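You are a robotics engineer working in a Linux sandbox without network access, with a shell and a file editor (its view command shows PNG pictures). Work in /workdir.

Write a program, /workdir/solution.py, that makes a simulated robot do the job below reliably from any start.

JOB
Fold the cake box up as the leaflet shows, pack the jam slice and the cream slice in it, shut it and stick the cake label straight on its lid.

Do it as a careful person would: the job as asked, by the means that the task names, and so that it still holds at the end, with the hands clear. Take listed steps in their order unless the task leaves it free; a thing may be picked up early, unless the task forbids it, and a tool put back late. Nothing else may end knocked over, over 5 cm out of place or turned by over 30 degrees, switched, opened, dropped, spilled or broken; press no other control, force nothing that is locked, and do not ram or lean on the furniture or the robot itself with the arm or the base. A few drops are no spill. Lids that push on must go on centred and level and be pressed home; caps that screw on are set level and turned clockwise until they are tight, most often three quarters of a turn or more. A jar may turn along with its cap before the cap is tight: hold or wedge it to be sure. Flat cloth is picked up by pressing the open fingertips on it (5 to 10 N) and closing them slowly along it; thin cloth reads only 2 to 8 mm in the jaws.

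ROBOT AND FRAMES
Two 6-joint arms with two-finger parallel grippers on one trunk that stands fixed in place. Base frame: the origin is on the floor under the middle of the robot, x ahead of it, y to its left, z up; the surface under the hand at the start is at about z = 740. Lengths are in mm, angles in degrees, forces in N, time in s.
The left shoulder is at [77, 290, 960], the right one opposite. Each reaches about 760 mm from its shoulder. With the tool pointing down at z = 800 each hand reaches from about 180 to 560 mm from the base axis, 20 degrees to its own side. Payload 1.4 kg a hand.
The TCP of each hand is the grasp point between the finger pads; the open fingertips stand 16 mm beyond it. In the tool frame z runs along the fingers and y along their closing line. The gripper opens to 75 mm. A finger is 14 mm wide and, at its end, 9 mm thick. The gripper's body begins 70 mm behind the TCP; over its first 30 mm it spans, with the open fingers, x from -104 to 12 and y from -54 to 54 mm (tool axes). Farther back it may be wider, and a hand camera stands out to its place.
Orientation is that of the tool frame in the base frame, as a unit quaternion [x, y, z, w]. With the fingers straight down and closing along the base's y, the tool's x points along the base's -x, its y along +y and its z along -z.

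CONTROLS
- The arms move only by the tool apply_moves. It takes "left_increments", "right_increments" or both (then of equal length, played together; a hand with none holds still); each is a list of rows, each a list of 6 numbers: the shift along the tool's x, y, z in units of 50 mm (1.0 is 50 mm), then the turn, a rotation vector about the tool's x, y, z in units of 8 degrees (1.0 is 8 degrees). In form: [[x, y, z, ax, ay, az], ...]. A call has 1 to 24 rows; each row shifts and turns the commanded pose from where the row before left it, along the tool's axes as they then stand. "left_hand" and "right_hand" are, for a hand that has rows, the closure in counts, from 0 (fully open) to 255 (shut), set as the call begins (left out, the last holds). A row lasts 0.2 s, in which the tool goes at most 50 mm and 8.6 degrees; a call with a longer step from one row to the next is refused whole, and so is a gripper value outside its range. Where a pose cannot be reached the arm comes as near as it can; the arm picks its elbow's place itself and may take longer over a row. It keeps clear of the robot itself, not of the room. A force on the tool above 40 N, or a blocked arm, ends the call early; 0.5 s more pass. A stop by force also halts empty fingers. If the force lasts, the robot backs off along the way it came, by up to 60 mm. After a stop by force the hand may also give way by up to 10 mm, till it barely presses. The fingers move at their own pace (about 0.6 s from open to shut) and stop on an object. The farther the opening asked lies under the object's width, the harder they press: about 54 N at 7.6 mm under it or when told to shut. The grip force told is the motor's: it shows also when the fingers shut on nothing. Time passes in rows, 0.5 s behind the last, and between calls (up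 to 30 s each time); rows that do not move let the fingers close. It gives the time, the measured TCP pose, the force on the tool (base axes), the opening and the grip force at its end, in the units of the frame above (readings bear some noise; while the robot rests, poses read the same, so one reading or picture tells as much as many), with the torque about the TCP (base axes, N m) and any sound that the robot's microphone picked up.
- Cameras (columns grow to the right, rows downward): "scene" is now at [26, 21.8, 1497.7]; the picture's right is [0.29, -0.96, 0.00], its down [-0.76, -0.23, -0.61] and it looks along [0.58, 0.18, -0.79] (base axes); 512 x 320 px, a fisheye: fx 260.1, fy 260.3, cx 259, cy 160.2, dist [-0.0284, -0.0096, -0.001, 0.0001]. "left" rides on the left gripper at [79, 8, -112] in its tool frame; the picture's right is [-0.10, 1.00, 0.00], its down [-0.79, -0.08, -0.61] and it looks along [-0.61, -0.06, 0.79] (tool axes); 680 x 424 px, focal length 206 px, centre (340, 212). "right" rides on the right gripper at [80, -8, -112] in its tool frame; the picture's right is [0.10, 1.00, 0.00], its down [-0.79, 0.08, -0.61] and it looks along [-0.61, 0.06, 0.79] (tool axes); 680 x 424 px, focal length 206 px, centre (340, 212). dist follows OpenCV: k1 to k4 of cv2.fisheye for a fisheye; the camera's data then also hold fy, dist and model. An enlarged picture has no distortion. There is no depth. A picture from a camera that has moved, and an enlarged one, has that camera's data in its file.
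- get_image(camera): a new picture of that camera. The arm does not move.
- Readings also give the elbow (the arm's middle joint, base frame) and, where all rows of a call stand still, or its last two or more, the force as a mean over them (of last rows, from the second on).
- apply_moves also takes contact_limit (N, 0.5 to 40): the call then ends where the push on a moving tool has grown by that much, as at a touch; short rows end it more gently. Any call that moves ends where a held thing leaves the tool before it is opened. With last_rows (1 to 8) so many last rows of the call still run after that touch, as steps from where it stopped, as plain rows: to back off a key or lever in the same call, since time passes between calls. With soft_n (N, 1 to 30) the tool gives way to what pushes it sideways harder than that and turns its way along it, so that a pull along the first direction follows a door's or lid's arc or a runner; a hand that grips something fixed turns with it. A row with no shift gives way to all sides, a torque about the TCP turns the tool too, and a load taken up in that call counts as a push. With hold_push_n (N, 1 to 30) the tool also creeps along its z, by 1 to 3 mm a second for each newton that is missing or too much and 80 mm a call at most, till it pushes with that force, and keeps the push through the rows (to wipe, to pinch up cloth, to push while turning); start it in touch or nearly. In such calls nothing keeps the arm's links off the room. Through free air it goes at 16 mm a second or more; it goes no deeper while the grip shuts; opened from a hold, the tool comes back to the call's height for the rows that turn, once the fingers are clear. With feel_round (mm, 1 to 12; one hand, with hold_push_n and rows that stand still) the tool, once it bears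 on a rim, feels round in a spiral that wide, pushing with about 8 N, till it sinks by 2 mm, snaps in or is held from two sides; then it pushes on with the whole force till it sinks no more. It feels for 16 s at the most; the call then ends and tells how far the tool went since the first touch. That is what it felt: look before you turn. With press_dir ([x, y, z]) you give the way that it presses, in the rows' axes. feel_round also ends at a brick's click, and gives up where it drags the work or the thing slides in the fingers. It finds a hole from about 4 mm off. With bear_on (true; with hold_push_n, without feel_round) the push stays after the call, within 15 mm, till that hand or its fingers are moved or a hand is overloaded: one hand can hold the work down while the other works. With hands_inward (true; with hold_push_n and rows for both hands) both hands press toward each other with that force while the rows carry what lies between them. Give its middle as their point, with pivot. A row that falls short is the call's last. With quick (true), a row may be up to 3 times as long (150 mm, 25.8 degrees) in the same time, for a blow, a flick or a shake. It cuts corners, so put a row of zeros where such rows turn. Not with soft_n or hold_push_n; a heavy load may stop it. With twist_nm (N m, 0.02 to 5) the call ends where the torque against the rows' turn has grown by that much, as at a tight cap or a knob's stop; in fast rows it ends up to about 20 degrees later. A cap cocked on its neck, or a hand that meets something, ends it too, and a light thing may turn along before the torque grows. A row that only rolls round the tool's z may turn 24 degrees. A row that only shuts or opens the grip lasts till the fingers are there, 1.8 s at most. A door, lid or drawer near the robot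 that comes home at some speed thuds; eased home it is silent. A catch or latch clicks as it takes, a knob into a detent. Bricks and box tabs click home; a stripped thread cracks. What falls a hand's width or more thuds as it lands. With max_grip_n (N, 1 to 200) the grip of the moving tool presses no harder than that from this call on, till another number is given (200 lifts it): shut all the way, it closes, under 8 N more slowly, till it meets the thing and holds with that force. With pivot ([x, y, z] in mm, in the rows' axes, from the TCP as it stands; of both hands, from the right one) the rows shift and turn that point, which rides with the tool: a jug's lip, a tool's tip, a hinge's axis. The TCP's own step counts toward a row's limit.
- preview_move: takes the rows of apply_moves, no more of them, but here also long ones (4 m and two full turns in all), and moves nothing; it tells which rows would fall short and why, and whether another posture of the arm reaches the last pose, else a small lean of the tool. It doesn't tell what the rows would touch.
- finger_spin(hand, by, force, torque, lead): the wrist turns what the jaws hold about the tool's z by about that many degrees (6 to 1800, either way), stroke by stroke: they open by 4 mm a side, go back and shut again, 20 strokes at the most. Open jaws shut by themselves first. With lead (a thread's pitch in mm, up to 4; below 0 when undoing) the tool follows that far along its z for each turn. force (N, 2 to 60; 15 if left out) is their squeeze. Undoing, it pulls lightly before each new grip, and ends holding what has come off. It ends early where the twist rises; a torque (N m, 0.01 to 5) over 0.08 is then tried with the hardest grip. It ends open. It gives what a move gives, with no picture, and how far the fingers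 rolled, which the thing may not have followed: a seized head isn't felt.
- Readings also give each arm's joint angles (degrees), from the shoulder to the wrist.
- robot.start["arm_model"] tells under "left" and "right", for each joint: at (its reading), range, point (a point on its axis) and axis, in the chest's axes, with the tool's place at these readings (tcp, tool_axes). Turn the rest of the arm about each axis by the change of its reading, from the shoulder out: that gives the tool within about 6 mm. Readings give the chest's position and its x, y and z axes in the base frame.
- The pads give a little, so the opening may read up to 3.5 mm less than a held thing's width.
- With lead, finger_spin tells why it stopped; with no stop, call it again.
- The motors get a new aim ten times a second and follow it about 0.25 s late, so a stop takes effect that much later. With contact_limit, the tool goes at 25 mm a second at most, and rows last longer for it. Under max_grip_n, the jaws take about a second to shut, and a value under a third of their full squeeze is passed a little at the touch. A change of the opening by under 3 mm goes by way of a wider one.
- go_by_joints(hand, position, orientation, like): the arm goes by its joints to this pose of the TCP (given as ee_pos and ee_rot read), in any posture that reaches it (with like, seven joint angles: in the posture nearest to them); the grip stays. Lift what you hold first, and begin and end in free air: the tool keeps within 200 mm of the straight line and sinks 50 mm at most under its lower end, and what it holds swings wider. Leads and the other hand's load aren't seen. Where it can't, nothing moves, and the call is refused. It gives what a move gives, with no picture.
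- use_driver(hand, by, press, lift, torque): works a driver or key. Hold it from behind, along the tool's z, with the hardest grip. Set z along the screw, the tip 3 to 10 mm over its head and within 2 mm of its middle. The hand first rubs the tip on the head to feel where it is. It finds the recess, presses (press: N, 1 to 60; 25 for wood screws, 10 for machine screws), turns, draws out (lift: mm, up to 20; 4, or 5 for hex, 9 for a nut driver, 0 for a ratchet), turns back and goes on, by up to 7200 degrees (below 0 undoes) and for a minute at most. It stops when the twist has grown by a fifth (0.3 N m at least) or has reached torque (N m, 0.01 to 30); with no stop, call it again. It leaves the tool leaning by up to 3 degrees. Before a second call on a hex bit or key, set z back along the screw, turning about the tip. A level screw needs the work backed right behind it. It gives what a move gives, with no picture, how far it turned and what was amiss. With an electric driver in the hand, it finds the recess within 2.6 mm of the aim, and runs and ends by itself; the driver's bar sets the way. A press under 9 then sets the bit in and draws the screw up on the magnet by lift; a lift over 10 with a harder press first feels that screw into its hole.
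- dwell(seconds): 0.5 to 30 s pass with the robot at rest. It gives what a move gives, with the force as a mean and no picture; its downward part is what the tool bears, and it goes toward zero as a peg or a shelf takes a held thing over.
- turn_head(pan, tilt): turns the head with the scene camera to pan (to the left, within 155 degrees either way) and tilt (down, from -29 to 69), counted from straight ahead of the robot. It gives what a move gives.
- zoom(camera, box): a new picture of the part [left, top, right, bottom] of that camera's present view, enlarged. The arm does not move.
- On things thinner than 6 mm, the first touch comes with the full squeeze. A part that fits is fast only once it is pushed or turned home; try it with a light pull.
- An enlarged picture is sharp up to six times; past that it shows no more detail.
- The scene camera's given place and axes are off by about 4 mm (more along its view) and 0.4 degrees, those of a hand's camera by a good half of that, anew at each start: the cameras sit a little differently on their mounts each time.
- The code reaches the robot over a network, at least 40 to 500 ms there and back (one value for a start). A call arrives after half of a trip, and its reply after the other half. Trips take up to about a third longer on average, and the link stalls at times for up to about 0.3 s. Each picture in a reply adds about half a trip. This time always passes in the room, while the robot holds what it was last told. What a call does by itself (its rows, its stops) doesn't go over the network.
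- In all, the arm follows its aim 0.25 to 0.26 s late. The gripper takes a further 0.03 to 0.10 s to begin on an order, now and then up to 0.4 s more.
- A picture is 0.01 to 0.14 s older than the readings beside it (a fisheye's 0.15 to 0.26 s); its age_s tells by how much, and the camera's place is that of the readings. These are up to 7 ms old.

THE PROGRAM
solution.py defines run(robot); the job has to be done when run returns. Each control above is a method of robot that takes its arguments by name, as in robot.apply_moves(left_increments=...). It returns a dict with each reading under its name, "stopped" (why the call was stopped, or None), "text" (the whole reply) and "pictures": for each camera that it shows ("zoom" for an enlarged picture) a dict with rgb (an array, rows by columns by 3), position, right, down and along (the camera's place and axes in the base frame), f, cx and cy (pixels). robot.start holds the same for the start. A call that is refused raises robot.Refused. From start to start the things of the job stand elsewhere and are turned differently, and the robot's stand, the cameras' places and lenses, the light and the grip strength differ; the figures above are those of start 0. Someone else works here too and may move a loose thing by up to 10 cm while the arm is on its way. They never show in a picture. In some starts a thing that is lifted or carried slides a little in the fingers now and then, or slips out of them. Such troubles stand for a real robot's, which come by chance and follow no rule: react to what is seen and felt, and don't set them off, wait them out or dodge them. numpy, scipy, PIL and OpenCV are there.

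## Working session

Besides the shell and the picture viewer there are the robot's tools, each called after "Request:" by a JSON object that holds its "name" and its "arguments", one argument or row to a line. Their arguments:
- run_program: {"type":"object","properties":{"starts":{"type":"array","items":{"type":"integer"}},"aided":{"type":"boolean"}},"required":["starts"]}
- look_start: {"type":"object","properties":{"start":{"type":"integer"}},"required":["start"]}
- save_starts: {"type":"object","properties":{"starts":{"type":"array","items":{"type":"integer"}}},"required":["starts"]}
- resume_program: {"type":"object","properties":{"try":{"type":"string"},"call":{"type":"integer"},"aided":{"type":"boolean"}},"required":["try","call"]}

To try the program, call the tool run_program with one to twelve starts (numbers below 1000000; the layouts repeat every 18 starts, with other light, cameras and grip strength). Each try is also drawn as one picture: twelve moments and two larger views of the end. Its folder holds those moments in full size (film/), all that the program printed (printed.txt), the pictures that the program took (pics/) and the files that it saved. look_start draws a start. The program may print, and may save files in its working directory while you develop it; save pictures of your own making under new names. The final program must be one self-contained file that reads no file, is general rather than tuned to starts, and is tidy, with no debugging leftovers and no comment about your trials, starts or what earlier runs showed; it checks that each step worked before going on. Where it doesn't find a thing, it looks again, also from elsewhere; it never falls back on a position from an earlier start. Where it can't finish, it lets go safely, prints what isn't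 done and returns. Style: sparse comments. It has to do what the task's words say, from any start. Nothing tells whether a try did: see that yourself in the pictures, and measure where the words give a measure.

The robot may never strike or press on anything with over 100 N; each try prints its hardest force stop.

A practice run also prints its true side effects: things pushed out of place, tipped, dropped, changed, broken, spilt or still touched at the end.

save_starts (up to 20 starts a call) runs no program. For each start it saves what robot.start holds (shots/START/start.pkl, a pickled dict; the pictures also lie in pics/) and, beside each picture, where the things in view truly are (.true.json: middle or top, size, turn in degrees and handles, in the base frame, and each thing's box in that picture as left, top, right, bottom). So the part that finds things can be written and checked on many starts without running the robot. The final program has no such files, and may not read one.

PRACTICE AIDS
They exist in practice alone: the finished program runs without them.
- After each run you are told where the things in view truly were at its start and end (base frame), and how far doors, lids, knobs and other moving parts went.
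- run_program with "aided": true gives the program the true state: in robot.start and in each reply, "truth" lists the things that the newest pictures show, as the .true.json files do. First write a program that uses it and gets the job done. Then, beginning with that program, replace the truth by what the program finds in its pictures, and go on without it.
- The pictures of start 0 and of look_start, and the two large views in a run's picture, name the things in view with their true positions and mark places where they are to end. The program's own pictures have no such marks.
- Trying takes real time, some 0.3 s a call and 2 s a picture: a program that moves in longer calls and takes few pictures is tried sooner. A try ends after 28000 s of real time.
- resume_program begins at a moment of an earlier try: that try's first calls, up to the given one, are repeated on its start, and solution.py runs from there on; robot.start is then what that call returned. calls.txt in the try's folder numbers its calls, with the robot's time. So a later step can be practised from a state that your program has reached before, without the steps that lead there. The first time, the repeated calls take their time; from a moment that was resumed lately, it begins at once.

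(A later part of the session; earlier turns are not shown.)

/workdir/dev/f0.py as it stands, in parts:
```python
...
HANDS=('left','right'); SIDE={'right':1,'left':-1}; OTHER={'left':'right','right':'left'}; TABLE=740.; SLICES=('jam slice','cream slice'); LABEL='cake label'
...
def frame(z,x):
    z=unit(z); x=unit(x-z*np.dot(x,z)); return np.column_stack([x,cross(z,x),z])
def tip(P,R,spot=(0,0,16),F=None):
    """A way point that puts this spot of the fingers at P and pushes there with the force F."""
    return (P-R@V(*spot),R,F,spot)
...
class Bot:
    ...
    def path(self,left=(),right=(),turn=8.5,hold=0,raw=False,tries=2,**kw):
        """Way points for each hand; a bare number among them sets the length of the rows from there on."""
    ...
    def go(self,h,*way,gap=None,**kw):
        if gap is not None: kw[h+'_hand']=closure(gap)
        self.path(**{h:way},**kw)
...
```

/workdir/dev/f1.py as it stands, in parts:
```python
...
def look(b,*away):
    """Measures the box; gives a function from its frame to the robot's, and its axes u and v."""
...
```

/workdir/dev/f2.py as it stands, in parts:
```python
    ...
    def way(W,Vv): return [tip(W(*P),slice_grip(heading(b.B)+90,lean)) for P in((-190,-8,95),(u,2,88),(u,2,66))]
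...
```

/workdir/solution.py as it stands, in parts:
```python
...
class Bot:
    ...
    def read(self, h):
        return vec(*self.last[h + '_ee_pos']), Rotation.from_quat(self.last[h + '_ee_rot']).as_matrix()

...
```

```bash
cd /workdir && cat dev/mk.py; which black yapf autopep8 ruff pyflakes 2>/dev/null
```

```text
"""python3 dev/mk.py [dev|peek|final]"""
import ast,sys,re,io,tokenize
mode=sys.argv[1] if sys.argv[1:] else 'dev'
src=''.join(open(f'/workdir/dev/f{i}.py').read() for i in range(4))
if mode!='final':
    open('/workdir/solution.py','w').write(src+f'PEEK={mode=="peek"}\n'+open('/workdir/dev/dbg.py').read()); compile(open('/workdir/solution.py').read(),'s','exec'); sys.exit()
DEV=re.compile(r'dev_\w+|note|st|peek|touch|tell|glance')
class Strip(ast.NodeTransformer):
    def visit_Expr(s,n):
        if isinstance(n.value,ast.Call) and isinstance(n.value.func,ast.Name) and DEV.fullmatch(n.value.func.id): return None
        return s.generic_visit(n)
    def visit_Name(s,n): n.id={'V':'vec','Vv':'V'}.get(n.id,n.id); return n
    def visit_arg(s,n): n.arg={'Vv':'V'}.get(n.arg,n.arg); return n
    def visit_FunctionDef(s,n):
        n.name={'V':'vec'}.get(n.name,n.name); return s.generic_visit(n)
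tree=Strip().visit(ast.parse(src))
U=ast._Unparser
def bare_tuple(s,v):
    if isinstance(v,ast.Tuple) and len(v.elts)>1: s.items_view(s.traverse,v.elts)
    else: s.traverse(v)
def visit_Return(s,n):
    s.fill('return')
    if n.value: s.write(' '); bare_tuple(s,n.value)
def visit_Assign(s,n):
    s.fill()
    for t in n.targets: s.set_precedence(ast._Precedence.TUPLE,t); s.traverse(t); s.write(' = ')
    if isinstance(n.targets[0],ast.Tuple) and len(ast.unparse(n.value))+len(ast.unparse(n.targets[0]))<105: bare_tuple(s,n.value)
    else: s.traverse(n.value)
def visit_Ret(s,n):
    if n.value is not None and len(ast.unparse(n.value))<100: visit_Return(s,n)
    else: old_return(s,n)
def visit_Call(s,n):
    if len(n.args)==1 and not n.keywords and isinstance(n.args[0],ast.GeneratorExp): s.set_precedence(ast._Precedence.ATOM,n.func); s.traverse(n.func); s.traverse(n.args[0])
    else: old_call(s,n)
def visit_Constant(s,n):
    if isinstance(n.value,str) and '\\' in n.value: s.write("r'"+n.value+"'")
    else: old_const(s,n)
old_return,old_call,old_const=U.visit_Return,U.visit_Call,U.visit_Constant
U.visit_Return,U.visit_Assign,U.visit_Call,U.visit_Constant=visit_Ret,visit_Assign,visit_Call,visit_Constant
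for n in ast.walk(tree):
    if getattr(n,'body',None)==[]: raise SystemExit(f'empty body at {n.lineno}')
WIDTH=120
def wrap(line):
    if len(line)<=WIDTH or line.lstrip().startswith(('"""','#')): return [line]
    indent=len(line)-len(line.lstrip()); toks=[]
    try:
        for t in tokenize.generate_tokens(io.StringIO(line.strip()+'\n').readline): toks.append(t)
    except tokenize.TokenError: pass
    depth=0; cuts=[]; fs=0; target=False
    for t in toks:
        if t.string=='in': target=False
        if target: continue
        if t.string=='for': target=True
        if t.type==tokenize.FSTRING_START: fs+=1
        if t.type==tokenize.FSTRING_END: fs-=1
        if fs: continue
        if t.string in('(','[','{'): depth+=1; cuts.append((t.end[1]+indent,depth+.8))
        elif t.string in(')',']','}'): depth-=1
        elif depth and t.string==',': cuts.append((t.end[1]+indent,depth))
        elif depth and t.string in('for','if','else','and','or'): cuts.append((t.start[1]+indent,depth-.2))
        elif depth and t.string in('+','-','|','&') and line[t.end[1]+indent]==' ': cuts.append((t.start[1]+indent,depth+.4))
    out=[]; at=0; pad=''
    while len(pad)+len(line[at:].lstrip() if at else line)>WIDTH:
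        ok=[(d-2.2*(c-at)/WIDTH,c) for c,d in cuts if c>at+(12 if at else indent+8) and len(pad)+c-at<=WIDTH]
        if not ok: print('LONG',line); break
        c=min(ok)[1]; out.append(pad+(line[at:c].strip() if at else line[:c].rstrip())); at=c; pad=' '*(indent+(8 if line.rstrip().endswith(':') else 4))
    return out+[pad+line[at:].strip() if at else line]
lines=[]
for node in tree.body:
    text=ast.unparse(ast.Module([node],[])) if node is tree.body[0] else ast.unparse(node); block=isinstance(node,(ast.FunctionDef,ast.ClassDef)); comment=text.startswith("'# ") or text.startswith('"# ')
    kind='block' if block else 'comment' if comment else 'import' if isinstance(node,(ast.Import,ast.ImportFrom)) else 'doc' if node is tree.body[0] else 'plain'
    if lines:
        if last=='comment': lines+=['']*(1 if kind=='plain' else 2)
        elif 'block' in(kind,last) or comment: lines+=['','']
        elif kind!=last or text=='import cv2': lines+=['']
    last=kind
    for l in text.split('\n'):
        m=re.fullmatch(r'''(\s*)(?:"""|'|")(# .*?)(?:"""|'|")''',l)
        if m: l=m[1]+m[2]
        if not l.strip() and lines and lines[-1].rstrip().endswith(':'): continue
        lines+=wrap(l)
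text='\n'.join(lines)+'\n'
def bare(t): return ast.dump(ast.parse(re.sub(r'''(?m)^\s*(?:"""|'|")?# .*\n''','',t)))
U.visit_Return,U.visit_Call,U.visit_Constant=old_return,old_call,old_const
assert bare(text)==bare(ast.unparse(tree)+'\n')
open(sys.argv[2] if sys.argv[2:] else '/workdir/solution.py','w').write(text); print(len(lines),'lines')
```

```bash
cd /workdir && python3 - <<'E'
s=open('dev/mk.py').read()
old="text='\\n'.join(lines)+'\\n'\n"
new='''ends={n.end_lineno for f in ast.walk(ast.parse('\\n'.join(lines))) if isinstance(f,ast.FunctionDef) for n in ast.walk(f) if n is not f and isinstance(n,ast.FunctionDef)}
lines=[x for i,l in enumerate(lines,1) for x in ([l,''] if i in ends and i<len(lines) and lines[i].strip() else [l])]
'''+old
assert old in s
open('dev/mk.py','w').write(s.replace(old,new))
E
python3 dev/mk.py final && python3 - <<'E'
import ast,builtins
src=open('/workdir/solution.py').read(); t=ast.parse(src)
g={n.name for n in t.body if isinstance(n,(ast.FunctionDef,ast.ClassDef))}
for n in t.body:
    if isinstance(n,ast.Assign):
        for x in ast.walk(n):
            if isinstance(x,ast.Name) and isinstance(x.ctx,ast.Store): g.add(x.id)
    if isinstance(n,(ast.Import,ast.ImportFrom)):
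        for a in n.names: g.add(a.asname or a.name)
used={x.id for x in ast.walk(t) if isinstance(x,ast.Name) and isinstance(x.ctx,ast.Load)}
print('unused globals',sorted(g-used))
fn={n.name for n in t.body if isinstance(n,ast.FunctionDef)}
for f in ast.walk(t):
    if isinstance(f,ast.FunctionDef):
        st={x.id for x in ast.walk(f) if isinstance(x,ast.Name) and isinstance(x.ctx,ast.Store)}|{a.arg for a in ast.walk(f) if isinstance(a,ast.arg)}
        ld={x.id for x in ast.walk(f) if isinstance(x,ast.Name) and isinstance(x.ctx,ast.Load)}
        if st&fn: print('shadow',f.name,st&fn)
        if st-ld-{'_','self'}: print('unused local',f.name,st-ld-{'_','self'})
        inner={x.name for x in ast.walk(f) if isinstance(x,ast.FunctionDef)}|{x.name for x in ast.walk(f) if isinstance(x,ast.ExceptHandler)}
        if f in t.body:
            und=ld-st-g-inner-set(dir(builtins))
            if und: print('undefined',f.name,und)
attrs={x.attr for x in ast.walk(t) if isinstance(x,ast.Attribute)}
for c in t.body:
    if isinstance(c,ast.ClassDef):
        for m in c.body:
            if isinstance(m,ast.FunctionDef) and m.name not in attrs and not m.name.startswith('__'): print('unused method',c.name,m.name)
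E
sed -n 1,420p solution.py
```

```text
1910 lines
unused globals ['run']
shadow ik {'lift'}
shadow panel_table {'ear'}
shadow match {'turned'}
unused local bring_over {'U'}
unused local pack {'V'}
unused local hold_front {'W'}
unused local way {'V'}
"""Folds the cake box, packs both slices, shuts the box and labels its lid.

Box frame: the origin is the middle of the base, u runs along its length, v toward the lid.
Hinges (0 is flat): fw, bw front and back wall, l lid, tf tuck flap and, after r or l for the
side, fe, be front and back ear, lw lid wing, ow, wt, iw outer wall, wall top and inner wall.
"""

import re
from contextlib import suppress

import cv2
import numpy as np
from scipy.optimize import least_squares
from scipy.spatial.transform import Rotation

HANDS = ('left', 'right')
SIDE = {'right': 1, 'left': -1}
OTHER = {'left': 'right', 'right': 'left'}
TABLE = 740.0
SLICES = ('jam slice', 'cream slice')
LABEL = 'cake label'
X, Y, Z = np.eye(3)
DOWN = np.diag([-1.0, 1, -1])


class Upset(Exception):
    """A step did not come off; it may be tried again."""


class Undone(Exception):
    """A step failed at every try."""


# ---- geometry


def vec(*a):
    return np.array(a, float)


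def norm(v):
    return float(np.sqrt(np.dot(v, v)))


def unit(v):
    return np.asarray(v, float) / norm(v)


def cross(a, b):
    return np.array([a[1] * b[2] - a[2] * b[1], a[2] * b[0] - a[0] * b[2], a[0] * b[1] - a[1] * b[0]])


def expm(w):
    return cv2.Rodrigues(np.radians(np.asarray(w, float)))[0]


def logm(R):
    return np.degrees(Rotation.from_matrix(R).as_rotvec())


def rot(axis, deg):
    return expm(unit(axis) * deg)


def sind(a):
    return np.sin(np.radians(a))


def cosd(a):
    return np.cos(np.radians(a))


def heading(B):
    return float(np.degrees(np.arctan2(B[1, 0], B[0, 0])))


def turned(angle):
    return (angle + 180) % 360 - 180


def slant(level):
    return lambda a: level * cosd(a) + Z * sind(a)


def frame(z, x):
    z = unit(z)
    x = unit(x - z * np.dot(x, z))
    return np.column_stack([x, cross(z, x), z])


def tip(P, R, spot=(0, 0, 16), F=None):
    """A way point that puts this spot of the fingers at P and pushes there with the force F."""
    return P - R @ vec(*spot), R, F, spot


# ---- the arms

JOINT_AT = vec([60, 300, 919], [80, 300, 960], [80, 300, 1224], [325, 300, 1284], [364.5, 300, 1210],
    [325, 300, 1174.7])
JOINT_AXIS = vec([0, 0, -1], [0, 1, 0], [0, 1, 0], [0, 1, 0], [1, 0, 0], [0, 0, 1])
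Q_REF = vec(0, 0, 90, 90, 90, 0)
Q_MIN = vec(-148, -88, 2, -88, 2, -118)
Q_MAX = vec(173, 118, 175, 88, 178, 118)
Q_MID = vec(20, 40, 90, 50, 90, 0)
Q_HOME = vec(0, 45, 85, 50, 90, 0)
STIFFNESS = vec(80, 80, 80, 10, 10, 10)
GAIN = 1 - vec(7, 0, 2.5, 7, 3.5, 0) / 1000
PLAY = vec(0.16, 0, 0, 0.06, 0.04, 0.03)


def shoulder(h):
    return JOINT_AT[0] * (1, -SIDE[h], 1)


def fk(h, q):
    """The tool's place and axes, the Jacobian, and the joints' places."""
    m = vec(1, -SIDE[h], 1)
    pts = np.vstack([JOINT_AT, (281, 300, 1043.7)]) * m
    axes = JOINT_AXIS * m * m[1]
    R = DOWN
    for j in range(6):
        Q = expm(axes[j] * (q[j] - Q_REF[j]))
        o = pts[j].copy()
        pts[j:] = (pts[j:] - o) @ Q.T + o
        axes[j:] = axes[j:] @ Q.T
        R = Q @ R
    return pts[6], R, np.vstack([np.cross(axes, pts[6] - pts[:6]).T, axes.T]), pts[:6]


def ik(h, p, R):
    """Joint angles for a pose, whatever their stops, and by how far the arm is too short."""
    s = -SIDE[h]
    upper, fore = 264, 252.24
    w = p + R @ vec(-44, 0, -166.3) - (60, s * 300, 960)
    swing = np.degrees(np.arctan2(-s * w[1], w[0]))
    M = expm(Z * s * swing) @ R @ DOWN
    pitch = np.arctan2(M[0, 2], M[2, 2])
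    x = np.hypot(w[0], w[1]) - 20 + 74 * np.sin(pitch)
    z = w[2] + 74 * np.cos(pitch)
    bend = np.arccos(np.clip((x * x + z * z - upper ** 2 - fore ** 2) / (2 * upper * fore), -1, 1))
    lift = np.degrees(np.arctan2(x, z) - np.arctan2(fore * np.sin(bend), upper + fore * np.cos(bend)))
    elbow = np.degrees(bend) + 13.761
    wrist = (np.degrees(pitch) - lift - elbow + 180, 90 - s * np.degrees(np.arcsin(np.clip(M[1, 2], -1, 1))),
        s * np.degrees(np.arctan2(M[1, 0], M[1, 1])))
    return vec(swing, lift, elbow, *wrist), max(np.hypot(x, z) - upper - fore, 0)


def slack(h, p, R):
    q, short = ik(h, p, R)
    return min((q - Q_MIN).min(), (Q_MAX - q).min(), q[2] - 30) - short


def arm_shift(h, error):
    """The joints' zero errors turn the tool but hardly move it at Q_HOME; the shoulders sag a little."""
    Q = expm((-0.41 * SIDE[h], -0.22, 0))
    o = shoulder(h)
    return o - Q @ o + error[6:] + fk(h, Q_HOME)[0] - fk(h, Q_HOME + error[:6])[0], Q


def true_pose(h, q, error):
    t, Q = arm_shift(h, error)
    p, R = fk(h, Q_MID + (q - Q_MID) * GAIN + error[:6])[:2]
    return t + Q @ p, Q @ R


def on_deck(p, R):
    """Whether the hand's camera would meet the robot's body."""
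    camera = p + R @ vec(79, 0, -112)
    return camera[0] < 194 and camera[2] < 894


def closure(gap):
    return int(round(np.clip(255 * (1 - gap / 75), 0, 255)))


def rows_of(poses):
    return [[*map(float, R0.T @ (p - p0) / 50), *map(float, logm(R0.T @ R) / 8)]
        for (p0, R0), (p, R) in zip(poses, poses[1:])]


class Bot:
    """The robot, moved in true poses, and what is known of the things before it."""

    def __init__(self, robot):
        self.robot = robot
        self.last = robot.start
        self.clicks = 0
        self.cmd = {h: self.read(h) for h in HANDS}
        self.aim = dict(self.cmd)
        self.error = {h: np.zeros(9) for h in HANDS}
        self.mount = {h: np.zeros(6) for h in HANDS}
        self.eye = (np.zeros(3), np.eye(3))
        self.prior = {n: (0, 1.5) for n in HINGES}
        self.A = dict.fromkeys(HINGES, 0)
        self.things = {}
        self.exits = {}
        self.seen = False
        self.adrift = set()
        self.O = self.B = self.table = self.pink = self.head = self.sight = None

    def call(self, name, **kw):
        reply = getattr(self.robot, name)(**kw)
        text = reply['text']
        self.clicks += 'click' in text
        if 'left_ee_pos' in reply:
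            self.last = reply
        if 'commanded pose is now the measured' in text:
            self.cmd = {h: self.read(h) for h in HANDS}
        elif 'out of reach' in text:
            self.cmd.update({h: self.read(h) for h in HANDS if h + '_increments' in kw})
        if reply['stopped']:
            self.adrift = set(HANDS)
        return reply

    def read(self, h):
        return vec(*self.last[h + '_ee_pos']), Rotation.from_quat(self.last[h + '_ee_rot']).as_matrix()

    def gap(self, h):
        return self.last[h + '_finger_gap']

    def joints(self, h):
        q = ik(h, *self.read(h))[0]
        return q - PLAY * np.tanh((ik(h, *self.cmd[h])[0] - q) / 0.3)

    def pose(self, h):
        return true_pose(h, self.joints(h), self.error[h])

    def at(self, h):
        p, R = self.pose(h)
        return p + R @ vec(*self.aim[h][3])

    def command(self, h, p, R, F, spot):
        """What to ask for so that the tool truly gets to p, R and pushes there with the force F."""
        t, Q = arm_shift(h, self.error[h])
        q = ik(h, Q.T @ (p - t), Q.T @ R)[0]
        q = Q_MID + (q - self.error[h][:6] - Q_MID) / GAIN
        if F is not None:
            q = q + np.degrees(fk(h, q)[2].T @ np.r_[F, cross(R @ vec(*spot), F)] / 1000 / STIFFNESS)
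        return fk(h, q)[:2]

    def within_reach(self, h, p, R, F=None, spot=(0, 0, 16)):
        """Leans the tool toward the shoulder where the wrist would meet its stop."""
        point = p + R @ vec(*spot)
        axis = cross((point - shoulder(h)) * (1, 1, 0), Z)
        for lean in range(0, 26, 2):
            w = tip(point, rot(axis, lean) @ R, spot, F)
            q = ik(h, *w[:2])[0]
            if q[3] - self.error[h][3] < 83 and q[2] > 28:
                break
        else:
            return p, R, F, spot
        for _ in range(6):
            if on_deck(*w[:2]):
                w = tip(point, rot(Y, 2) @ w[1], spot, F)
        return w

    def path(self, left=(), right=(), turn=8.5, hold=0, raw=False, tries=2, **kw):
        """Way points for each hand; a bare number among them sets the length of the rows from there on."""
        ways = {}
        pace = {}
        step = 48
        self.seen = False
        for h, way in zip(HANDS, (left, right)):
            for w in way:
                if np.isscalar(w):
                    pace[len(ways.get(h, ()))] = w
                else:
                    ways.setdefault(h, []).append(w if raw else self.within_reach(h, *w))
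        if not raw:
            self.aim.update({h: way[-1] for h, way in ways.items()})
            ways = {h: [self.command(h, *w) for w in way] for h, way in ways.items()}
        poses = {h: [self.cmd[h]] for h in ways}
        for k in range(max(map(len, ways.values()))):
            step = pace.get(k, step)
            legs = {h: (*poses[h][-1], *way[min(k, len(way) - 1)]) for h, way in ways.items()}
            n = int(max(max(norm(p - p0) / step, norm(logm(R0.T @ R)) / turn) for p0, R0, p, R in legs.values())) + 1
            for h, (p0, R0, p, R) in legs.items():
                poses[h] += [(p0 + (p - p0) * i / n, R0 @ expm(logm(R0.T @ R) * i / n)) for i in range(1, n + 1)]
        poses = {h: t + t[-1:] * hold for h, t in poses.items()}
        count = max(map(len, poses.values())) - 1
        for i in range(0, count, 24):
            part = {h: t[i:i + 25] for h, t in poses.items()}
            self.cmd.update({h: t[-1] for h, t in part.items()})
            before = dict(self.cmd)
            reply = self.call('apply_moves', **{h + '_increments': rows_of(t) for h, t in part.items()}, **kw)
            if reply['stopped'] and tries > 0:
                # a stop resets the commands of both hands
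                row = re.search(r'row (\d+)', reply['text'])
                done = min(i + (int(row[1]) if row else 0), count)
                rest = {h: [12, *poses[h][done:]] if h in poses else [before[h]] for h in HANDS}
                return self.path(**rest, raw=True, tries=tries - (0.25 if 'left the tool' in reply['text'] else 1),
                    **kw)
            if reply['stopped'] or 'out of reach' in reply['text']:
                raise Upset('a move was cut short')

    def go(self, h, *way, gap=None, **kw):
        if gap is not None:
            kw[h + '_hand'] = closure(gap)
        self.path(**{h: way}, **kw)

    def move(self, hold=0, raw=False, **points):
        self.path(**{h: [w] for h, w in points.items()}, hold=hold, raw=raw)

    def nudge(self, h, shift, step, **kw):
        self.go(h, step, (self.cmd[h][0] + shift, self.cmd[h][1]), raw=True, **kw)

    def grip(self, h, gap, force=200, rows=1):
        before = dict(self.cmd)
        kw = {h + '_hand': closure(gap), 'max_grip_n': force}
        if self.call('apply_moves', **{h + '_increments': [[0.0] * 6] * rows}, **kw)['stopped']:
            self.path(**{g: [before[g]] for g in HANDS}, raw=True, hold=2, **kw)

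    def settle(self, h, n=1):
        """Makes up for what friction and weight leave between the tool and its aim."""
        for _ in range(n):
            p, R = self.pose(h)
            shift = self.aim[h][0] - p
            turn = logm(self.aim[h][1] @ R.T)
            if max(norm(shift), norm(turn)) > 0.7:
                self.move(**{h: (self.cmd[h][0] + shift, expm(turn) @ self.cmd[h][1])}, raw=True)

    def rest(self, R, **places):
        away = {h: (p, R) for h, p in places.items() if norm(self.aim[h][0] - p) > 40}
        if away:
            self.move(**away, hold=1)
        # after a stop only a move to a named pose makes sure what the arm has been told
        for h in sorted(self.adrift & set(places)):
            p, R = self.cmd[h]
            self.adrift.remove(h)
            with suppress(self.robot.Refused):
                self.call('go_by_joints', hand=h, position=p.tolist(),
                    orientation=Rotation.from_matrix(R).as_quat().tolist(), like=list(self.last[h + '_joint angles']))

    def aside(self, *hands):
        self.rest(DOWN, **{h: vec(300, -SIDE[h] * 285, 925) for h in hands})

    def stow(self, *hands):
        self.rest(rot(Y, -12) @ DOWN, **{h: vec(270, 320, 1020) if h == 'left' else vec(230, -420, 1020)
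            for h in hands})

    def expect(self, **hinges):
        """Each hinge's likely angle, and how far it may be off."""
        self.prior.update(hinges)
        self.seen = False

    def scene(self, P=None, half=66):
        """The head camera's picture, enlarged round the point P if one is given."""
        if P is None:
            c = self.head = self.call('get_image', camera='scene')['pictures']['scene']
        else:
            u, v = np.clip(project(self.head, P), half, vec(*self.head['rgb'].shape[1::-1]) - half).astype(int).tolist()
            c = self.call('zoom', camera='scene', box=[u - half, v - half, u + half, v + half])['pictures']['zoom']
        p, R = camera_pose(c)
        return with_pose(c, p + self.eye[0], self.eye[1] @ R)

    def hand_view(self, h):
        """A hand camera's picture, and that camera's place and axes on the tool."""
        c = self.call('get_image', camera=h)['pictures'][h]
        tp, tR = self.read(h)
        a, A = self.pose(h)
        p, R = camera_pose(c)
        at, axes = tR.T @ (p - tp), tR.T @ R
        m = self.mount[h]
        return with_pose(c, a + A @ (at + axes @ m[:3]), A @ axes @ expm(m[3:])), at, axes


# ---- the card


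def mirror(half):
    return half + [(-u, v) for u, v in half[::-1]]


def panel_table():
    """Each panel's parent, a point on its hinge, the way it lies from there, and its outline."""
    notch = [(10.5 * sind(a), -98 + 10.5 * cosd(a)) for a in (0, 45, 90)]
    corner = [(51.3 + 22 * cosd(a), 212.1 + 22 * sind(a)) for a in (0, 30, 60, 90)]
    ear = [(83.3, 48.6), (121, 48.6), (125.2, 53), (125.2, 81), (100, 95.5), (83.3, 97)]
    wing = [(77.3, 100.5), (84, 101.6), (90.7, 104.1), (100.7, 111.6), (121.4, 138.3), (121.4, 167.8), (77.3, 182.6)]
    table = {'base': (None, None, None, mirror([(85.6, -46), (85.6, 46)])),
        'fw': ('base', (0, -46), (0, -1), mirror(notch + [(83.3, -98), (83.3, -46)])),
        'bw': ('base', (0, 46), (0, 1), mirror([(83.3, 46), (83.3, 98)])),
        'l': ('bw', (0, 98), (0, 1), mirror([(77.3, 98), (77.3, 187.6)])),
        'tf': ('l', (0, 187.6), (0, 1), mirror([(73.3, 187.6)] + corner))}
    for n, s in (('r', 1), ('l', -1)):
        side = (('fe', 'fw', 83.3, [(u, -v) for u, v in ear]), ('be', 'bw', 83.3, ear), ('lw', 'l', 77.3, wing),
            ('ow', 'base', 85.6, [(85.6, -47), (137.9, -47), (137.9, 47), (85.6, 47)]),
            ('wt', n + 'ow', 137.9, [(137.9, -44.2), (142.6, -44), (142.6, 44), (137.9, 44.2)]),
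            ('iw', n + 'wt', 142.6, [(142.6, -44), (193.3, -41.2), (193.3, 41.2), (142.6, 44)]))
        for name, parent, hinge, outline in side:
            table[n + name] = (parent, (s * hinge, 0), (s, 0), [(s * u, v) for u, v in outline])
    return table


PANELS = panel_table()
NAMES = list(PANELS)
HINGES = NAMES[1:]


def fold(A):
    """Turn and shift of every panel in the box's frame, for the hinge angles A."""
    F = {'base': (np.eye(3), Z * 0.75)}
    for name in HINGES:
        parent, at, out, _ = PANELS[name]
        R, t = F[parent]
        Q = expm(vec(out[1], -out[0], 0) * A.get(name, 0))
        hinge = vec(*at, 0)
        F[name] = (R @ Q, t + R @ (hinge - Q @ hinge))
    return F


def corners(A):
    return [vec(*PANELS[n][3]) @ R[:, :2].T + t for n, (R, t) in fold(A).items()]


def panel_map():
    img = np.full((700, 820), -1, np.int16)
    for k, panel in enumerate(PANELS.values()):
        cv2.fillPoly(img, [np.round((vec(*panel[3]) * 2 + (409.5, 209.5)) * 16).astype(np.int32)], k, cv2.LINE_8, 4)
    return img
```

```bash
cd /workdir && grep -nE "\blift\b" dev/f0.py; grep -nE "\bear\b" dev/f1.py; grep -nE "\bturned\b" dev/f1.py; grep -n -A8 "^def bring_over" dev/f2.py; grep -n -A22 "^def pack(" dev/f2.py; grep -n -A6 "^def hold_front" dev/f2.py; grep -n "bring_over" dev/f2.py
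```

```text
52:    bend=np.arccos(np.clip((x*x+z*z-upper**2-fore**2)/(2*upper*fore),-1,1)); lift=np.degrees(np.arctan2(x,z)-np.arctan2(fore*np.sin(bend),upper+fore*np.cos(bend))); elbow=np.degrees(bend)+13.761
53:    wrist=(np.degrees(pitch)-lift-elbow+180,90-s*np.degrees(np.arcsin(np.clip(M[1,2],-1,1))),s*np.degrees(np.arctan2(M[1,0],M[1,1])))
54:    return V(swing,lift,elbow,*wrist),max(np.hypot(x,z)-upper-fore,0)
7:    ear=[(83.3,48.6),(121,48.6),(125.2,53),(125.2,81),(100,95.5),(83.3,97)]
15:        side=(('fe','fw',83.3,[(u,-v) for u,v in ear]),('be','bw',83.3,ear),('lw','l',77.3,wing),
83:        turned=cv2.warpAffine(img,cv2.getRotationMatrix2D((mid,mid),float(yaw),1),(n,n),borderMode=cv2.BORDER_REPLICATE)
84:        S=cv2.matchTemplate(np.dstack([turned,grain]),pattern,cv2.TM_CCOEFF_NORMED); inner=S[1:-1,1:-1]; j,i=np.unravel_index(inner.argmax(),inner.shape); S=S[j:j+3,i:i+3]
170:def bring_over(b,h,way):
171-    """Carries what the hand holds over the box; again if the box is moved meanwhile."""
172-    start=b.aim[h]
173-    for _ in range(3):
174-        W,U,Vv=look(b); b.go(h,35,*way(W,Vv))
175-        if not moved(b): return W
176-        b.go(h,35,*way(W,Vv)[::-1],start)
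177-    raise Upset('the box does not stay in place')
178-def in_box(b,name):
181:def pack(b,name,u):
182-    h='left'; b.stow(h); look(b,'right')
183-    if in_box(b,name): return
184-    lean=take_slice(b,name,grasps(*b.things[name],(20,28,12),(0,10,-10,25,-25)))[1]; touch(b); p,R=b.aim[h][:2]; b.go(h,35,(p+Z*30,R))
185-    def way(W,Vv): return [tip(W(*P),slice_grip(heading(b.B)+90,lean)) for P in((-190,-8,95),(u,2,88),(u,2,66))]
186-    Q=bring_over(b,h,way)(u,2,8.5); R=slice_grip(heading(b.B)+90,lean); check_grip(b,name); b.settle(h,2); peek(b,h)
187-    b.go(h,15,tip(Q+Z*6,R)); b.settle(h); b.exits[h]=((8,tip(Q,R),tip(Q,R)),50,[tip(Q+Z*90,R)]); note('  down',b.gap(h)); release(b,h); peek(b,h); b.things[name]=(Q+Z*20,heading(b.B)+90)
188-    if not in_box(b,name): raise Upset(f'the {name} is not in the box')
189-'# ---- setting up the tray'
190-def hold_front(b,h,u,lean=39,down=9,angle=88,x=None):
191-    """Takes the front wall and presses the box down by it; with x, draws the box there first."""
192-    if h in b.exits: return
193-    W,U,Vv=look(b,*HANDS); start=min(b.A['fw'],90); s=SIDE[h]; touch(b,'fw'); tell(b,'fw','bw')
194-    def f(a,back=0,down=0):
195-        R=rot(U,90-a)@rot(Vv,s*lean)@frame(-Z,s*U)
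196-        return tip(b.O+b.B@V(s*u,-46-28*cosd(a),28*sind(a))-R[:,2]*back+Z*back*.3,R,F=-Z*down)
197-    b.go(h,f(start,65),f(start,32),gap=30); b.settle(h); unmoved(b); peek(b,h); b.go(h,15,f(start)); b.grip(h,0,30)
198-    if x: b.O=V(x,*b.O[1:]); start=angle; touch(b,*PANELS); b.go(h,20,f(start)); b.settle(h,2); touch(b,'fw')
199-    b.exits[h]=([f(87)],24,[f(86,35),f(86,70)]); b.expect(fw=(87,2.5)); b.go(h,10,f(start,0,4),f(angle,0,down),turn=4); touch(b,fw=angle-2); st(b,'held',h)
200-def finger_depth(R,n,height):
201-    """How far the shut fingers stand out from their tip's middle along n, up to this height above it."""
202-    P=V(*[(x,y*(8+.3*d),-d) for d in range(0,50,3) for x in(7.5,-7.5-.84*d) for y in(1,-1)])@R.T
203-    return (P[P[:,2]<height]@n).max()
190:def hold_front(b,h,u,lean=39,down=9,angle=88,x=None):
191-    """Takes the front wall and presses the box down by it; with x, draws the box there first."""
192-    if h in b.exits: return
193-    W,U,Vv=look(b,*HANDS); start=min(b.A['fw'],90); s=SIDE[h]; touch(b,'fw'); tell(b,'fw','bw')
194-    def f(a,back=0,down=0):
195-        R=rot(U,90-a)@rot(Vv,s*lean)@frame(-Z,s*U)
196-        return tip(b.O+b.B@V(s*u,-46-28*cosd(a),28*sind(a))-R[:,2]*back+Z*back*.3,R,F=-Z*down)
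170:def bring_over(b,h,way):
186:    Q=bring_over(b,h,way)(u,2,8.5); R=slice_grip(heading(b.B)+90,lean); check_grip(b,name); b.settle(h,2); peek(b,h)
345:    h='right'; take_label(b,h); touch(b,'l'); W=bring_over(b,h,lambda W,Vv:[tip(W(22,-27,z),frame(-Z,-Vv)) for z in(115,80)])
```

```bash
cd /workdir && sed -i '52,54s/\blift\b/rise/g' dev/f0.py && sed -i '7s/\bear=/lobe=/;15s/in ear\]/in lobe]/;15s/83.3,ear)/83.3,lobe)/;83,84s/\bturned\b/upright/g' dev/f1.py && python3 - <<'E'
import sys
sys.path.insert(0,'/workdir/dev'); from ed import Ed
with Ed('f2.py') as e:
    e.sub("W,U,Vv=look(b); b.go(h,35,*way(W,Vv))","W=look(b)[0]; b.go(h,35,*way(W))")
    e.sub("*way(W,Vv)[::-1]","*way(W)[::-1]")
    e.sub("def way(W,Vv): return","def way(W): return")
    e.sub("lambda W,Vv:[tip(W(22,-27,z),frame(-Z,-Vv)) for z in(115,80)]","lambda W:[tip(W(22,-27,z),frame(-Z,-b.B[:,1])) for z in(115,80)]")
    e.sub("W,U,Vv=look(b,*HANDS); start=min(b.A['fw'],90)","U,Vv=look(b,*HANDS)[1:]; start=min(b.A['fw'],90)")
E
sed -n 78,90p dev/f1.py; python3 dev/mk.py final; grep -n "lobe" solution.py; cat dev/fake3.py | head -40; ls shots | head
```

```text
    """Best score, offset from the image's middle, and turn of the pattern."""
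    n=len(img); mid=(n-1)/2; found=[]
    '# a layer of fixed grain keeps bare places from scoring'
    grain=(np.indices((n,n)).sum(0)%2*2-1).astype(np.float32)*floor; pattern=np.dstack([pattern,np.zeros(pattern.shape[:2])]).astype(np.float32)
    for yaw in yaws:
        upright=cv2.warpAffine(img,cv2.getRotationMatrix2D((mid,mid),float(yaw),1),(n,n),borderMode=cv2.BORDER_REPLICATE)
        S=cv2.matchTemplate(np.dstack([upright,grain]),pattern,cv2.TM_CCOEFF_NORMED); inner=S[1:-1,1:-1]; j,i=np.unravel_index(inner.argmax(),inner.shape); S=S[j:j+3,i:i+3]
        at=V(i+1+peak(S[1]),j+1+peak(S[:,1]))+(V(*pattern.shape[1::-1])-1)/2-mid
        found.append((float(S[1,1]),rot(Z,yaw)@V(*at*mm,0),float(yaw)))
    k=int(np.argmax([f[0] for f in found])); score,at,yaw=found[k]
    if 0<k<len(found)-1: yaw+=peak([f[0] for f in found[k-1:k+2]])*(yaws[1]-yaws[0])
    return score,at,yaw
def top_view(name,mm,ground,border):
1910 lines
378:    lobe = [(83.3, 48.6), (121, 48.6), (125.2, 53), (125.2, 81), (100, 95.5), (83.3, 97)]
386:        side = (('fe', 'fw', 83.3, [(u, -v) for u, v in lobe]), ('be', 'bw', 83.3, lobe), ('lw', 'l', 77.3, wing),
"""dry run: python3 dev/fake3.py SHOT [from-step regex to print]"""
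import sys,glob,os,pickle,json,collections,re
shot=int(sys.argv[1]); TRUTH={}
for f in glob.glob(f'/workdir/shots/{shot}/pics/*.true.json'):
    for t in json.load(open(f))['things']: TRUTH[t['name']]=t
last=pickle.load(open(f'/workdir/shots/{shot}/start.pkl','rb'))
EDGE=[268,316,220,262,312,196,316,224,260,268,268,216,220,304,312,316,320,224][shot]
exec(''.join(open(f'/workdir/dev/f{i}.py').read() for i in range(4))); JP,JA,Q0,QLO,QHI,Rot=JOINT_AT,JOINT_AXIS,Q_REF,Q_MIN,Q_MAX,Rotation
exec(open('/workdir/dev/geo2.py').read())
ALL={}; STEP=['']; GEO={}; TOUCH=[()]
class Fake:
    class Refused(Exception): pass
    def __init__(s):
        s.cmd={h:(V(*last[h+'_ee_pos']),Rot.from_quat(last[h+'_ee_rot']).as_matrix()) for h in HANDS}; s.gap={h:last[h+'_finger_gap'] for h in HANDS}; s.start=s.rep(); s.rows=0
    def rep(s):
        r=dict(text='',stopped=None,clock=0,pictures={})
        for h in HANDS: p,R=s.cmd[h]; r.update({h+'_ee_pos':p,h+'_ee_rot':Rot.from_matrix(R).as_quat(),h+'_finger_gap':s.gap[h]})
        return r
    def apply_moves(s,**kw):
        W={}
        for h in HANDS:
            if h+'_hand' in kw: s.gap[h]=max(75*(1-kw[h+'_hand']/255),40*(kw.get('max_grip_n')==8 and 'side_wall' not in STEP[0]))
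        for i in range(max(len(kw.get(h+'_increments',[])) for h in HANDS)):
            s.rows+=1
            for h in HANDS:
                if h+'_increments' in kw:
                    r=V(*kw[h+'_increments'][i]); p,R=s.cmd[h]; s.cmd[h]=(p+R@r[:3]*50,R@expm(r[3:]*8))
                    if norm(r[:3])>1.001 or norm(r[3:])>1.075: W['step']=(0,i)
                    q,e=ik(h,*s.cmd[h]); m=np.minimum(q-QLO,QHI-q)
                    if e>.5 or m.min()<2: W[h+' reach']=min(W.get(h+' reach',(9,)),(round(float(m.min()-e),1),i,list(np.round(q).astype(int).tolist())))
        warn(W); r=s.rep()
        if 'side_wall' in STEP[0] and kw.get('max_grip_n')==5: r['text']='click'
        return r
    def __getattr__(s,n): return lambda **k:s.rep()
def dev_plan(b,T,kw):
    s=b.robot; W={}; cur={h:b.aim[h][:2] for h in HANDS}; gap={h:75*(1-kw[h+'_hand']/255) if h+'_hand' in kw else s.gap[h] for h in HANDS}
    def put(k,*v): W[k]=min(W.get(k,(99,)),v)
    for k in range(max(len(t) for t in T.values())):
        nx={h:T[h][min(k,len(T[h])-1)][:2] if h in T else cur[h] for h in HANDS}
        n=int(max(norm(nx[h][0]-cur[h][0])/25+norm(logm(nx[h][1]@cur[h][1].T))/12 for h in HANDS))+1
0
1
10
11
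12
13
14
15
16
17
```

Request:
{"name": "run_program", "arguments": {
  "starts": [200,201,202,203,204,205,206,207,208,209,210,211]
}}

```text
start 200: the program ran to its end; ended at 800 s after 538 calls; force stops 0; side effects: none; picture: runs/093_start200/film.png
truly, at the start (base frame, mm): cake box middle [313.0, -47.0, 741.0], turned -83.0 degrees; jam slice middle [420.0, 278.0, 753.0], turned -59.0 degrees; cake box inside top [317.0, -47.0, 742.0], turned -83.0 degrees; cream slice middle [436.0, 150.0, 753.0], turned 60.0 degrees; cake label middle [436.0, -386.0, 815.0], turned -119.0 degrees; cake box right inner wall middle [333.0, -214.0, 741.0], turned to -0.0 degrees (shut 90.0, open 0.0); cake box right wall top middle [330.0, -186.0, 741.0], turned to -0.0 degrees (shut 90.0, open 0.0); cake box right outer wall middle [327.0, -158.0, 741.0], turned to -0.0 degrees (shut 90.0, open 0.0); cake box left front ear middle [231.0, 47.0, 741.0], turned to -0.0 degrees (shut 90.0, open 0.0); cake box left outer wall middle [300.0, 64.0, 741.0], turned to -0.0 degrees (shut 90.0, open 0.0); cake box left wall top middle [297.0, 92.0, 741.0], turned to -0.0 degrees (shut 90.0, open 0.0); cake box right back ear middle [395.0, -141.0, 741.0], turned to 0.0 degrees (shut 90.0, open 0.0); cake box right front ear middle [256.0, -158.0, 741.0], turned to -0.0 degrees (shut 90.0, open 0.0); cake box left inner wall middle [293.0, 120.0, 741.0], turned to -0.0 degrees (shut 90.0, open 0.0); cake box left back ear middle [371.0, 64.0, 741.0], turned to 0.0 degrees (shut 90.0, open 0.0); cake box front wall middle [242.0, -56.0, 741.0], turned to 0.0 degrees (shut 90.0, open 0.0)
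truly, at the end (base frame, mm): cake box middle [351.0, -29.0, 741.0], turned -88.0 degrees; cream slice middle [346.0, 1.0, 755.0], turned -176.0 degrees; cake label middle [351.0, -51.0, 792.0], turned -88.0 degrees; cake box right wall top middle [355.0, -113.0, 793.0], turned to 91.7 degrees (shut 90.0, open 0.0); cake box right front ear middle [327.0, -114.0, 766.0], turned to 89.3 degrees (shut 90.0, open 0.0); cake box right outer wall middle [355.0, -115.0, 767.0], turned to 89.5 degrees (shut 90.0, open 0.0); cake box right inner wall middle [354.0, -110.0, 768.0], turned to 87.5 degrees (shut 90.0, open 0.0); cake box right lid wing middle [356.0, -103.0, 772.0], turned to 99.2 degrees (shut 90.0, open 0.0); label feeder middle [478.0, -409.0, 777.0], turned -119.0 degrees; cake box left wall top middle [348.0, 55.0, 793.0], turned to 89.5 degrees (shut 90.0, open 0.0); cake box left front ear middle [320.0, 54.0, 766.0], turned to 89.3 degrees (shut 90.0, open 0.0); cake box left outer wall middle [348.0, 57.0, 767.0], turned to 89.5 degrees (shut 90.0, open 0.0); cake box left inner wall middle [348.0, 52.0, 768.0], turned to 89.7 degrees (shut 90.0, open 0.0); cake box left lid wing middle [350.0, 46.0, 772.0], turned to 96.6 degrees (shut 90.0, open 0.0); cake box lid middle [353.0, -29.0, 791.0], turned to 93.0 degrees (shut 90.0, open 0.0); cake box front wall middle [304.0, -31.0, 767.0], turned to 86.2 degrees (shut 90.0, open 0.0)
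truly, parts that move: cake box right inner wall turns from 90 (shut) to 0 (open) degrees: -0 at the start, -0 to 105.8 on the way, 87.5 at the end; cake box right wall top turns from 90 (shut) to 0 (open) degrees: -0 at the start, -0 to 145.1 on the way, 91.7 at the end; cake box right outer wall turns from 90 (shut) to 0 (open) degrees: -0 at the start, -0.4 to 90.3 on the way, 89.5 at the end; cake box left front ear turns from 90 (shut) to 0 (open) degrees: -0 at the start, -55.5 to 172 on the way, 89.3 at the end; cake box left outer wall turns from 90 (shut) to 0 (open) degrees: -0 at the start, -0.1 to 90.3 on the way, 89.5 at the end; cake box left wall top turns from 90 (shut) to 0 (open) degrees: -0 at the start, -0 to 145.6 on the way, 89.5 at the end; cake box right back ear turns from 90 (shut) to 0 (open) degrees: 0 at the start, -18.4 to 172 on the way, 89.4 at the end; cake box right front ear turns from 90 (shut) to 0 (open) degrees: -0 at the start, -55.5 to 172 on the way, 89.3 at the end

start 201: the program ran to its end; ended at 801 s after 536 calls; force stops 0; side effects: none; picture: runs/093_start201/film.png
truly, at the start (base frame, mm): cake box middle [407.0, -41.0, 741.0], turned -89.0 degrees; jam slice middle [354.0, 199.0, 753.0], turned -63.0 degrees; cake box inside top [411.0, -41.0, 742.0], turned -89.0 degrees; cream slice middle [621.0, 228.0, 753.0], turned -139.0 degrees; cake label middle [468.0, -371.0, 815.0], turned -108.0 degrees; cake box front wall middle [335.0, -42.0, 741.0], turned to 0.0 degrees (shut 90.0, open 0.0); cake box right front ear middle [339.0, -145.0, 741.0], turned to -0.0 degrees (shut 90.0, open 0.0); cake box left front ear middle [335.0, 61.0, 741.0], turned to -0.0 degrees (shut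 90.0, open 0.0); cake box left inner wall middle [404.0, 127.0, 741.0], turned to -0.0 degrees (shut 90.0, open 0.0); cake box left wall top middle [405.0, 99.0, 741.0], turned to -0.0 degrees (shut 90.0, open 0.0); cake box left outer wall middle [405.0, 71.0, 741.0], turned to -0.0 degrees (shut 90.0, open 0.0); cake box right outer wall middle [409.0, -153.0, 741.0], turned to -0.0 degrees (shut 90.0, open 0.0); cake box right wall top middle [409.0, -181.0, 741.0], turned to -0.0 degrees (shut 90.0, open 0.0); cake box right inner wall middle [410.0, -209.0, 741.0], turned to -0.0 degrees (shut 90.0, open 0.0); cake box left back ear middle [475.0, 63.0, 741.0], turned to 0.0 degrees (shut 90.0, open 0.0); cake box right back ear middle [479.0, -143.0, 741.0], turned to 0.0 degrees (shut 90.0, open 0.0)
truly, at the end (base frame, mm): cake box middle [347.0, -21.0, 741.0], turned -88.0 degrees; cream slice middle [344.0, 6.0, 755.0], turned -173.0 degrees; cake label middle [345.0, -46.0, 792.0], turned -87.0 degrees; cake box right wall top middle [350.0, -105.0, 793.0], turned to 91.1 degrees (shut 90.0, open 0.0); cake box right front ear middle [322.0, -106.0, 766.0], turned to 89.3 degrees (shut 90.0, open 0.0); cake box right outer wall middle [350.0, -107.0, 767.0], turned to 89.4 degrees (shut 90.0, open 0.0); cake box right inner wall middle [350.0, -102.0, 768.0], turned to 88.1 degrees (shut 90.0, open 0.0); cake box right lid wing middle [354.0, -96.0, 772.0], turned to 98.9 degrees (shut 90.0, open 0.0); cake box left wall top middle [345.0, 63.0, 793.0], turned to 91.6 degrees (shut 90.0, open 0.0); cake box left outer wall middle [345.0, 65.0, 767.0], turned to 89.4 degrees (shut 90.0, open 0.0); cake box left front ear middle [317.0, 62.0, 766.0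], turned to 89.3 degrees (shut 90.0, open 0.0); cake box left inner wall middle [345.0, 60.0, 768.0], turned to 87.6 degrees (shut 90.0, open 0.0); cake box left lid wing middle [349.0, 55.0, 772.0], turned to 92.9 degrees (shut 90.0, open 0.0); label feeder middle [513.0, -386.0, 777.0], turned -108.0 degrees; cake box lid middle [351.0, -21.0, 791.0], turned to 95.9 degrees (shut 90.0, open 0.0); cake box front wall middle [300.0, -23.0, 767.0], turned to 87.3 degrees (shut 90.0, open 0.0)
truly, parts that move: cake box front wall turns from 90 (shut) to 0 (open) degrees: 0 at the start, 0 to 155.7 on the way, 87.3 at the end; cake box right front ear turns from 90 (shut) to 0 (open) degrees: -0 at the start, -46.8 to 172 on the way, 89.3 at the end; cake box left front ear turns from 90 (shut) to 0 (open) degrees: -0 at the start, -46.8 to 172 on the way, 89.3 at the end; cake box left inner wall turns from 90 (shut) to 0 (open) degrees: -0 at the start, -0 to 104.9 on the way, 87.6 at the end; cake box left wall top turns from 90 (shut) to 0 (open) degrees: -0 at the start, -0 to 145.6 on the way, 91.6 at the end; cake box left outer wall turns from 90 (shut) to 0 (open) degrees: -0 at the start, -0.1 to 90.3 on the way, 89.4 at the end; cake box right outer wall turns from 90 (shut) to 0 (open) degrees: -0 at the start, -0.3 to 90.2 on the way, 89.4 at the end; cake box right wall top turns from 90 (shut) to 0 (open) degrees: -0 at the start, -0 to 148.8 on the way, 91.1 at the end

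start 202: the program ran to its end; ended at 926 s after 547 calls; force stops 0; side effects: none; picture: runs/093_start202/film.png
truly, at the start (base frame, mm): cake box middle [460.0, 22.0, 741.0], turned -63.0 degrees; jam slice middle [529.0, 290.0, 753.0], turned -35.0 degrees; cake box inside top [464.0, 24.0, 742.0], turned -63.0 degrees; cream slice middle [421.0, 293.0, 753.0], turned 67.0 degrees; cake label middle [502.0, -325.0, 815.0], turned -66.0 degrees; cake box front wall middle [396.0, -10.0, 741.0], turned to 0.0 degrees (shut 90.0, open 0.0); cake box right front ear middle [443.0, -102.0, 741.0], turned to -0.0 degrees (shut 90.0, open 0.0); cake box left inner wall middle [385.0, 172.0, 741.0], turned to -0.0 degrees (shut 90.0, open 0.0); cake box left wall top middle [397.0, 147.0, 741.0], turned to -0.0 degrees (shut 90.0, open 0.0); cake box left front ear middle [351.0, 83.0, 741.0], turned to -0.0 degrees (shut 90.0, open 0.0); cake box left outer wall middle [410.0, 122.0, 741.0], turned to -0.0 degrees (shut 90.0, open 0.0); cake box right outer wall middle [510.0, -78.0, 741.0], turned to -0.0 degrees (shut 90.0, open 0.0); cake box right wall top middle [523.0, -104.0, 741.0], turned to -0.0 degrees (shut 90.0, open 0.0); cake box left back ear middle [477.0, 145.0, 741.0], turned to 0.0 degrees (shut 90.0, open 0.0); cake box right inner wall middle [535.0, -128.0, 741.0], turned to -0.0 degrees (shut 90.0, open 0.0); cake box back wall middle [524.0, 54.0, 741.0], turned to -0.0 degrees (shut 90.0, open 0.0)
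truly, at the end (base frame, mm): cake box middle [371.0, 84.0, 741.0], turned -93.0 degrees; jam slice middle [371.0, 50.0, 755.0], turned 0.0 degrees; cake box inside top [375.0, 84.0, 742.0], turned -93.0 degrees; cream slice middle [367.0, 111.0, 755.0], turned 178.0 degrees; cake label middle [368.0, 58.0, 792.0], turned -92.0 degrees; cake box left wall top middle [375.0, 167.0, 793.0], turned to 89.1 degrees (shut 90.0, open 0.0); cake box left front ear middle [347.0, 169.0, 766.0], turned to 89.3 degrees (shut 90.0, open 0.0); cake box left outer wall middle [375.0, 170.0, 767.0], turned to 89.5 degrees (shut 90.0, open 0.0); cake box left lid wing middle [375.0, 159.0, 772.0], turned to 95.7 degrees (shut 90.0, open 0.0); cake box left inner wall middle [375.0, 165.0, 768.0], turned to 90.1 degrees (shut 90.0, open 0.0); cake box lid middle [371.0, 84.0, 791.0], turned to 91.5 degrees (shut 90.0, open 0.0); cake box front wall middle [323.0, 86.0, 767.0], turned to 86.2 degrees (shut 90.0, open 0.0); cake box tuck flap middle [327.0, 86.0, 766.0], turned to 87.9 degrees (shut 90.0, open 0.0); cake box back wall middle [416.0, 81.0, 767.0], turned to 91.2 degrees (shut 90.0, open 0.0); label feeder middle [545.0, -305.0, 777.0], turned -66.0 degrees; cake box right wall top middle [367.0, 0.0, 793.0], turned to 92.7 degrees (shut 90.0, open 0.0)
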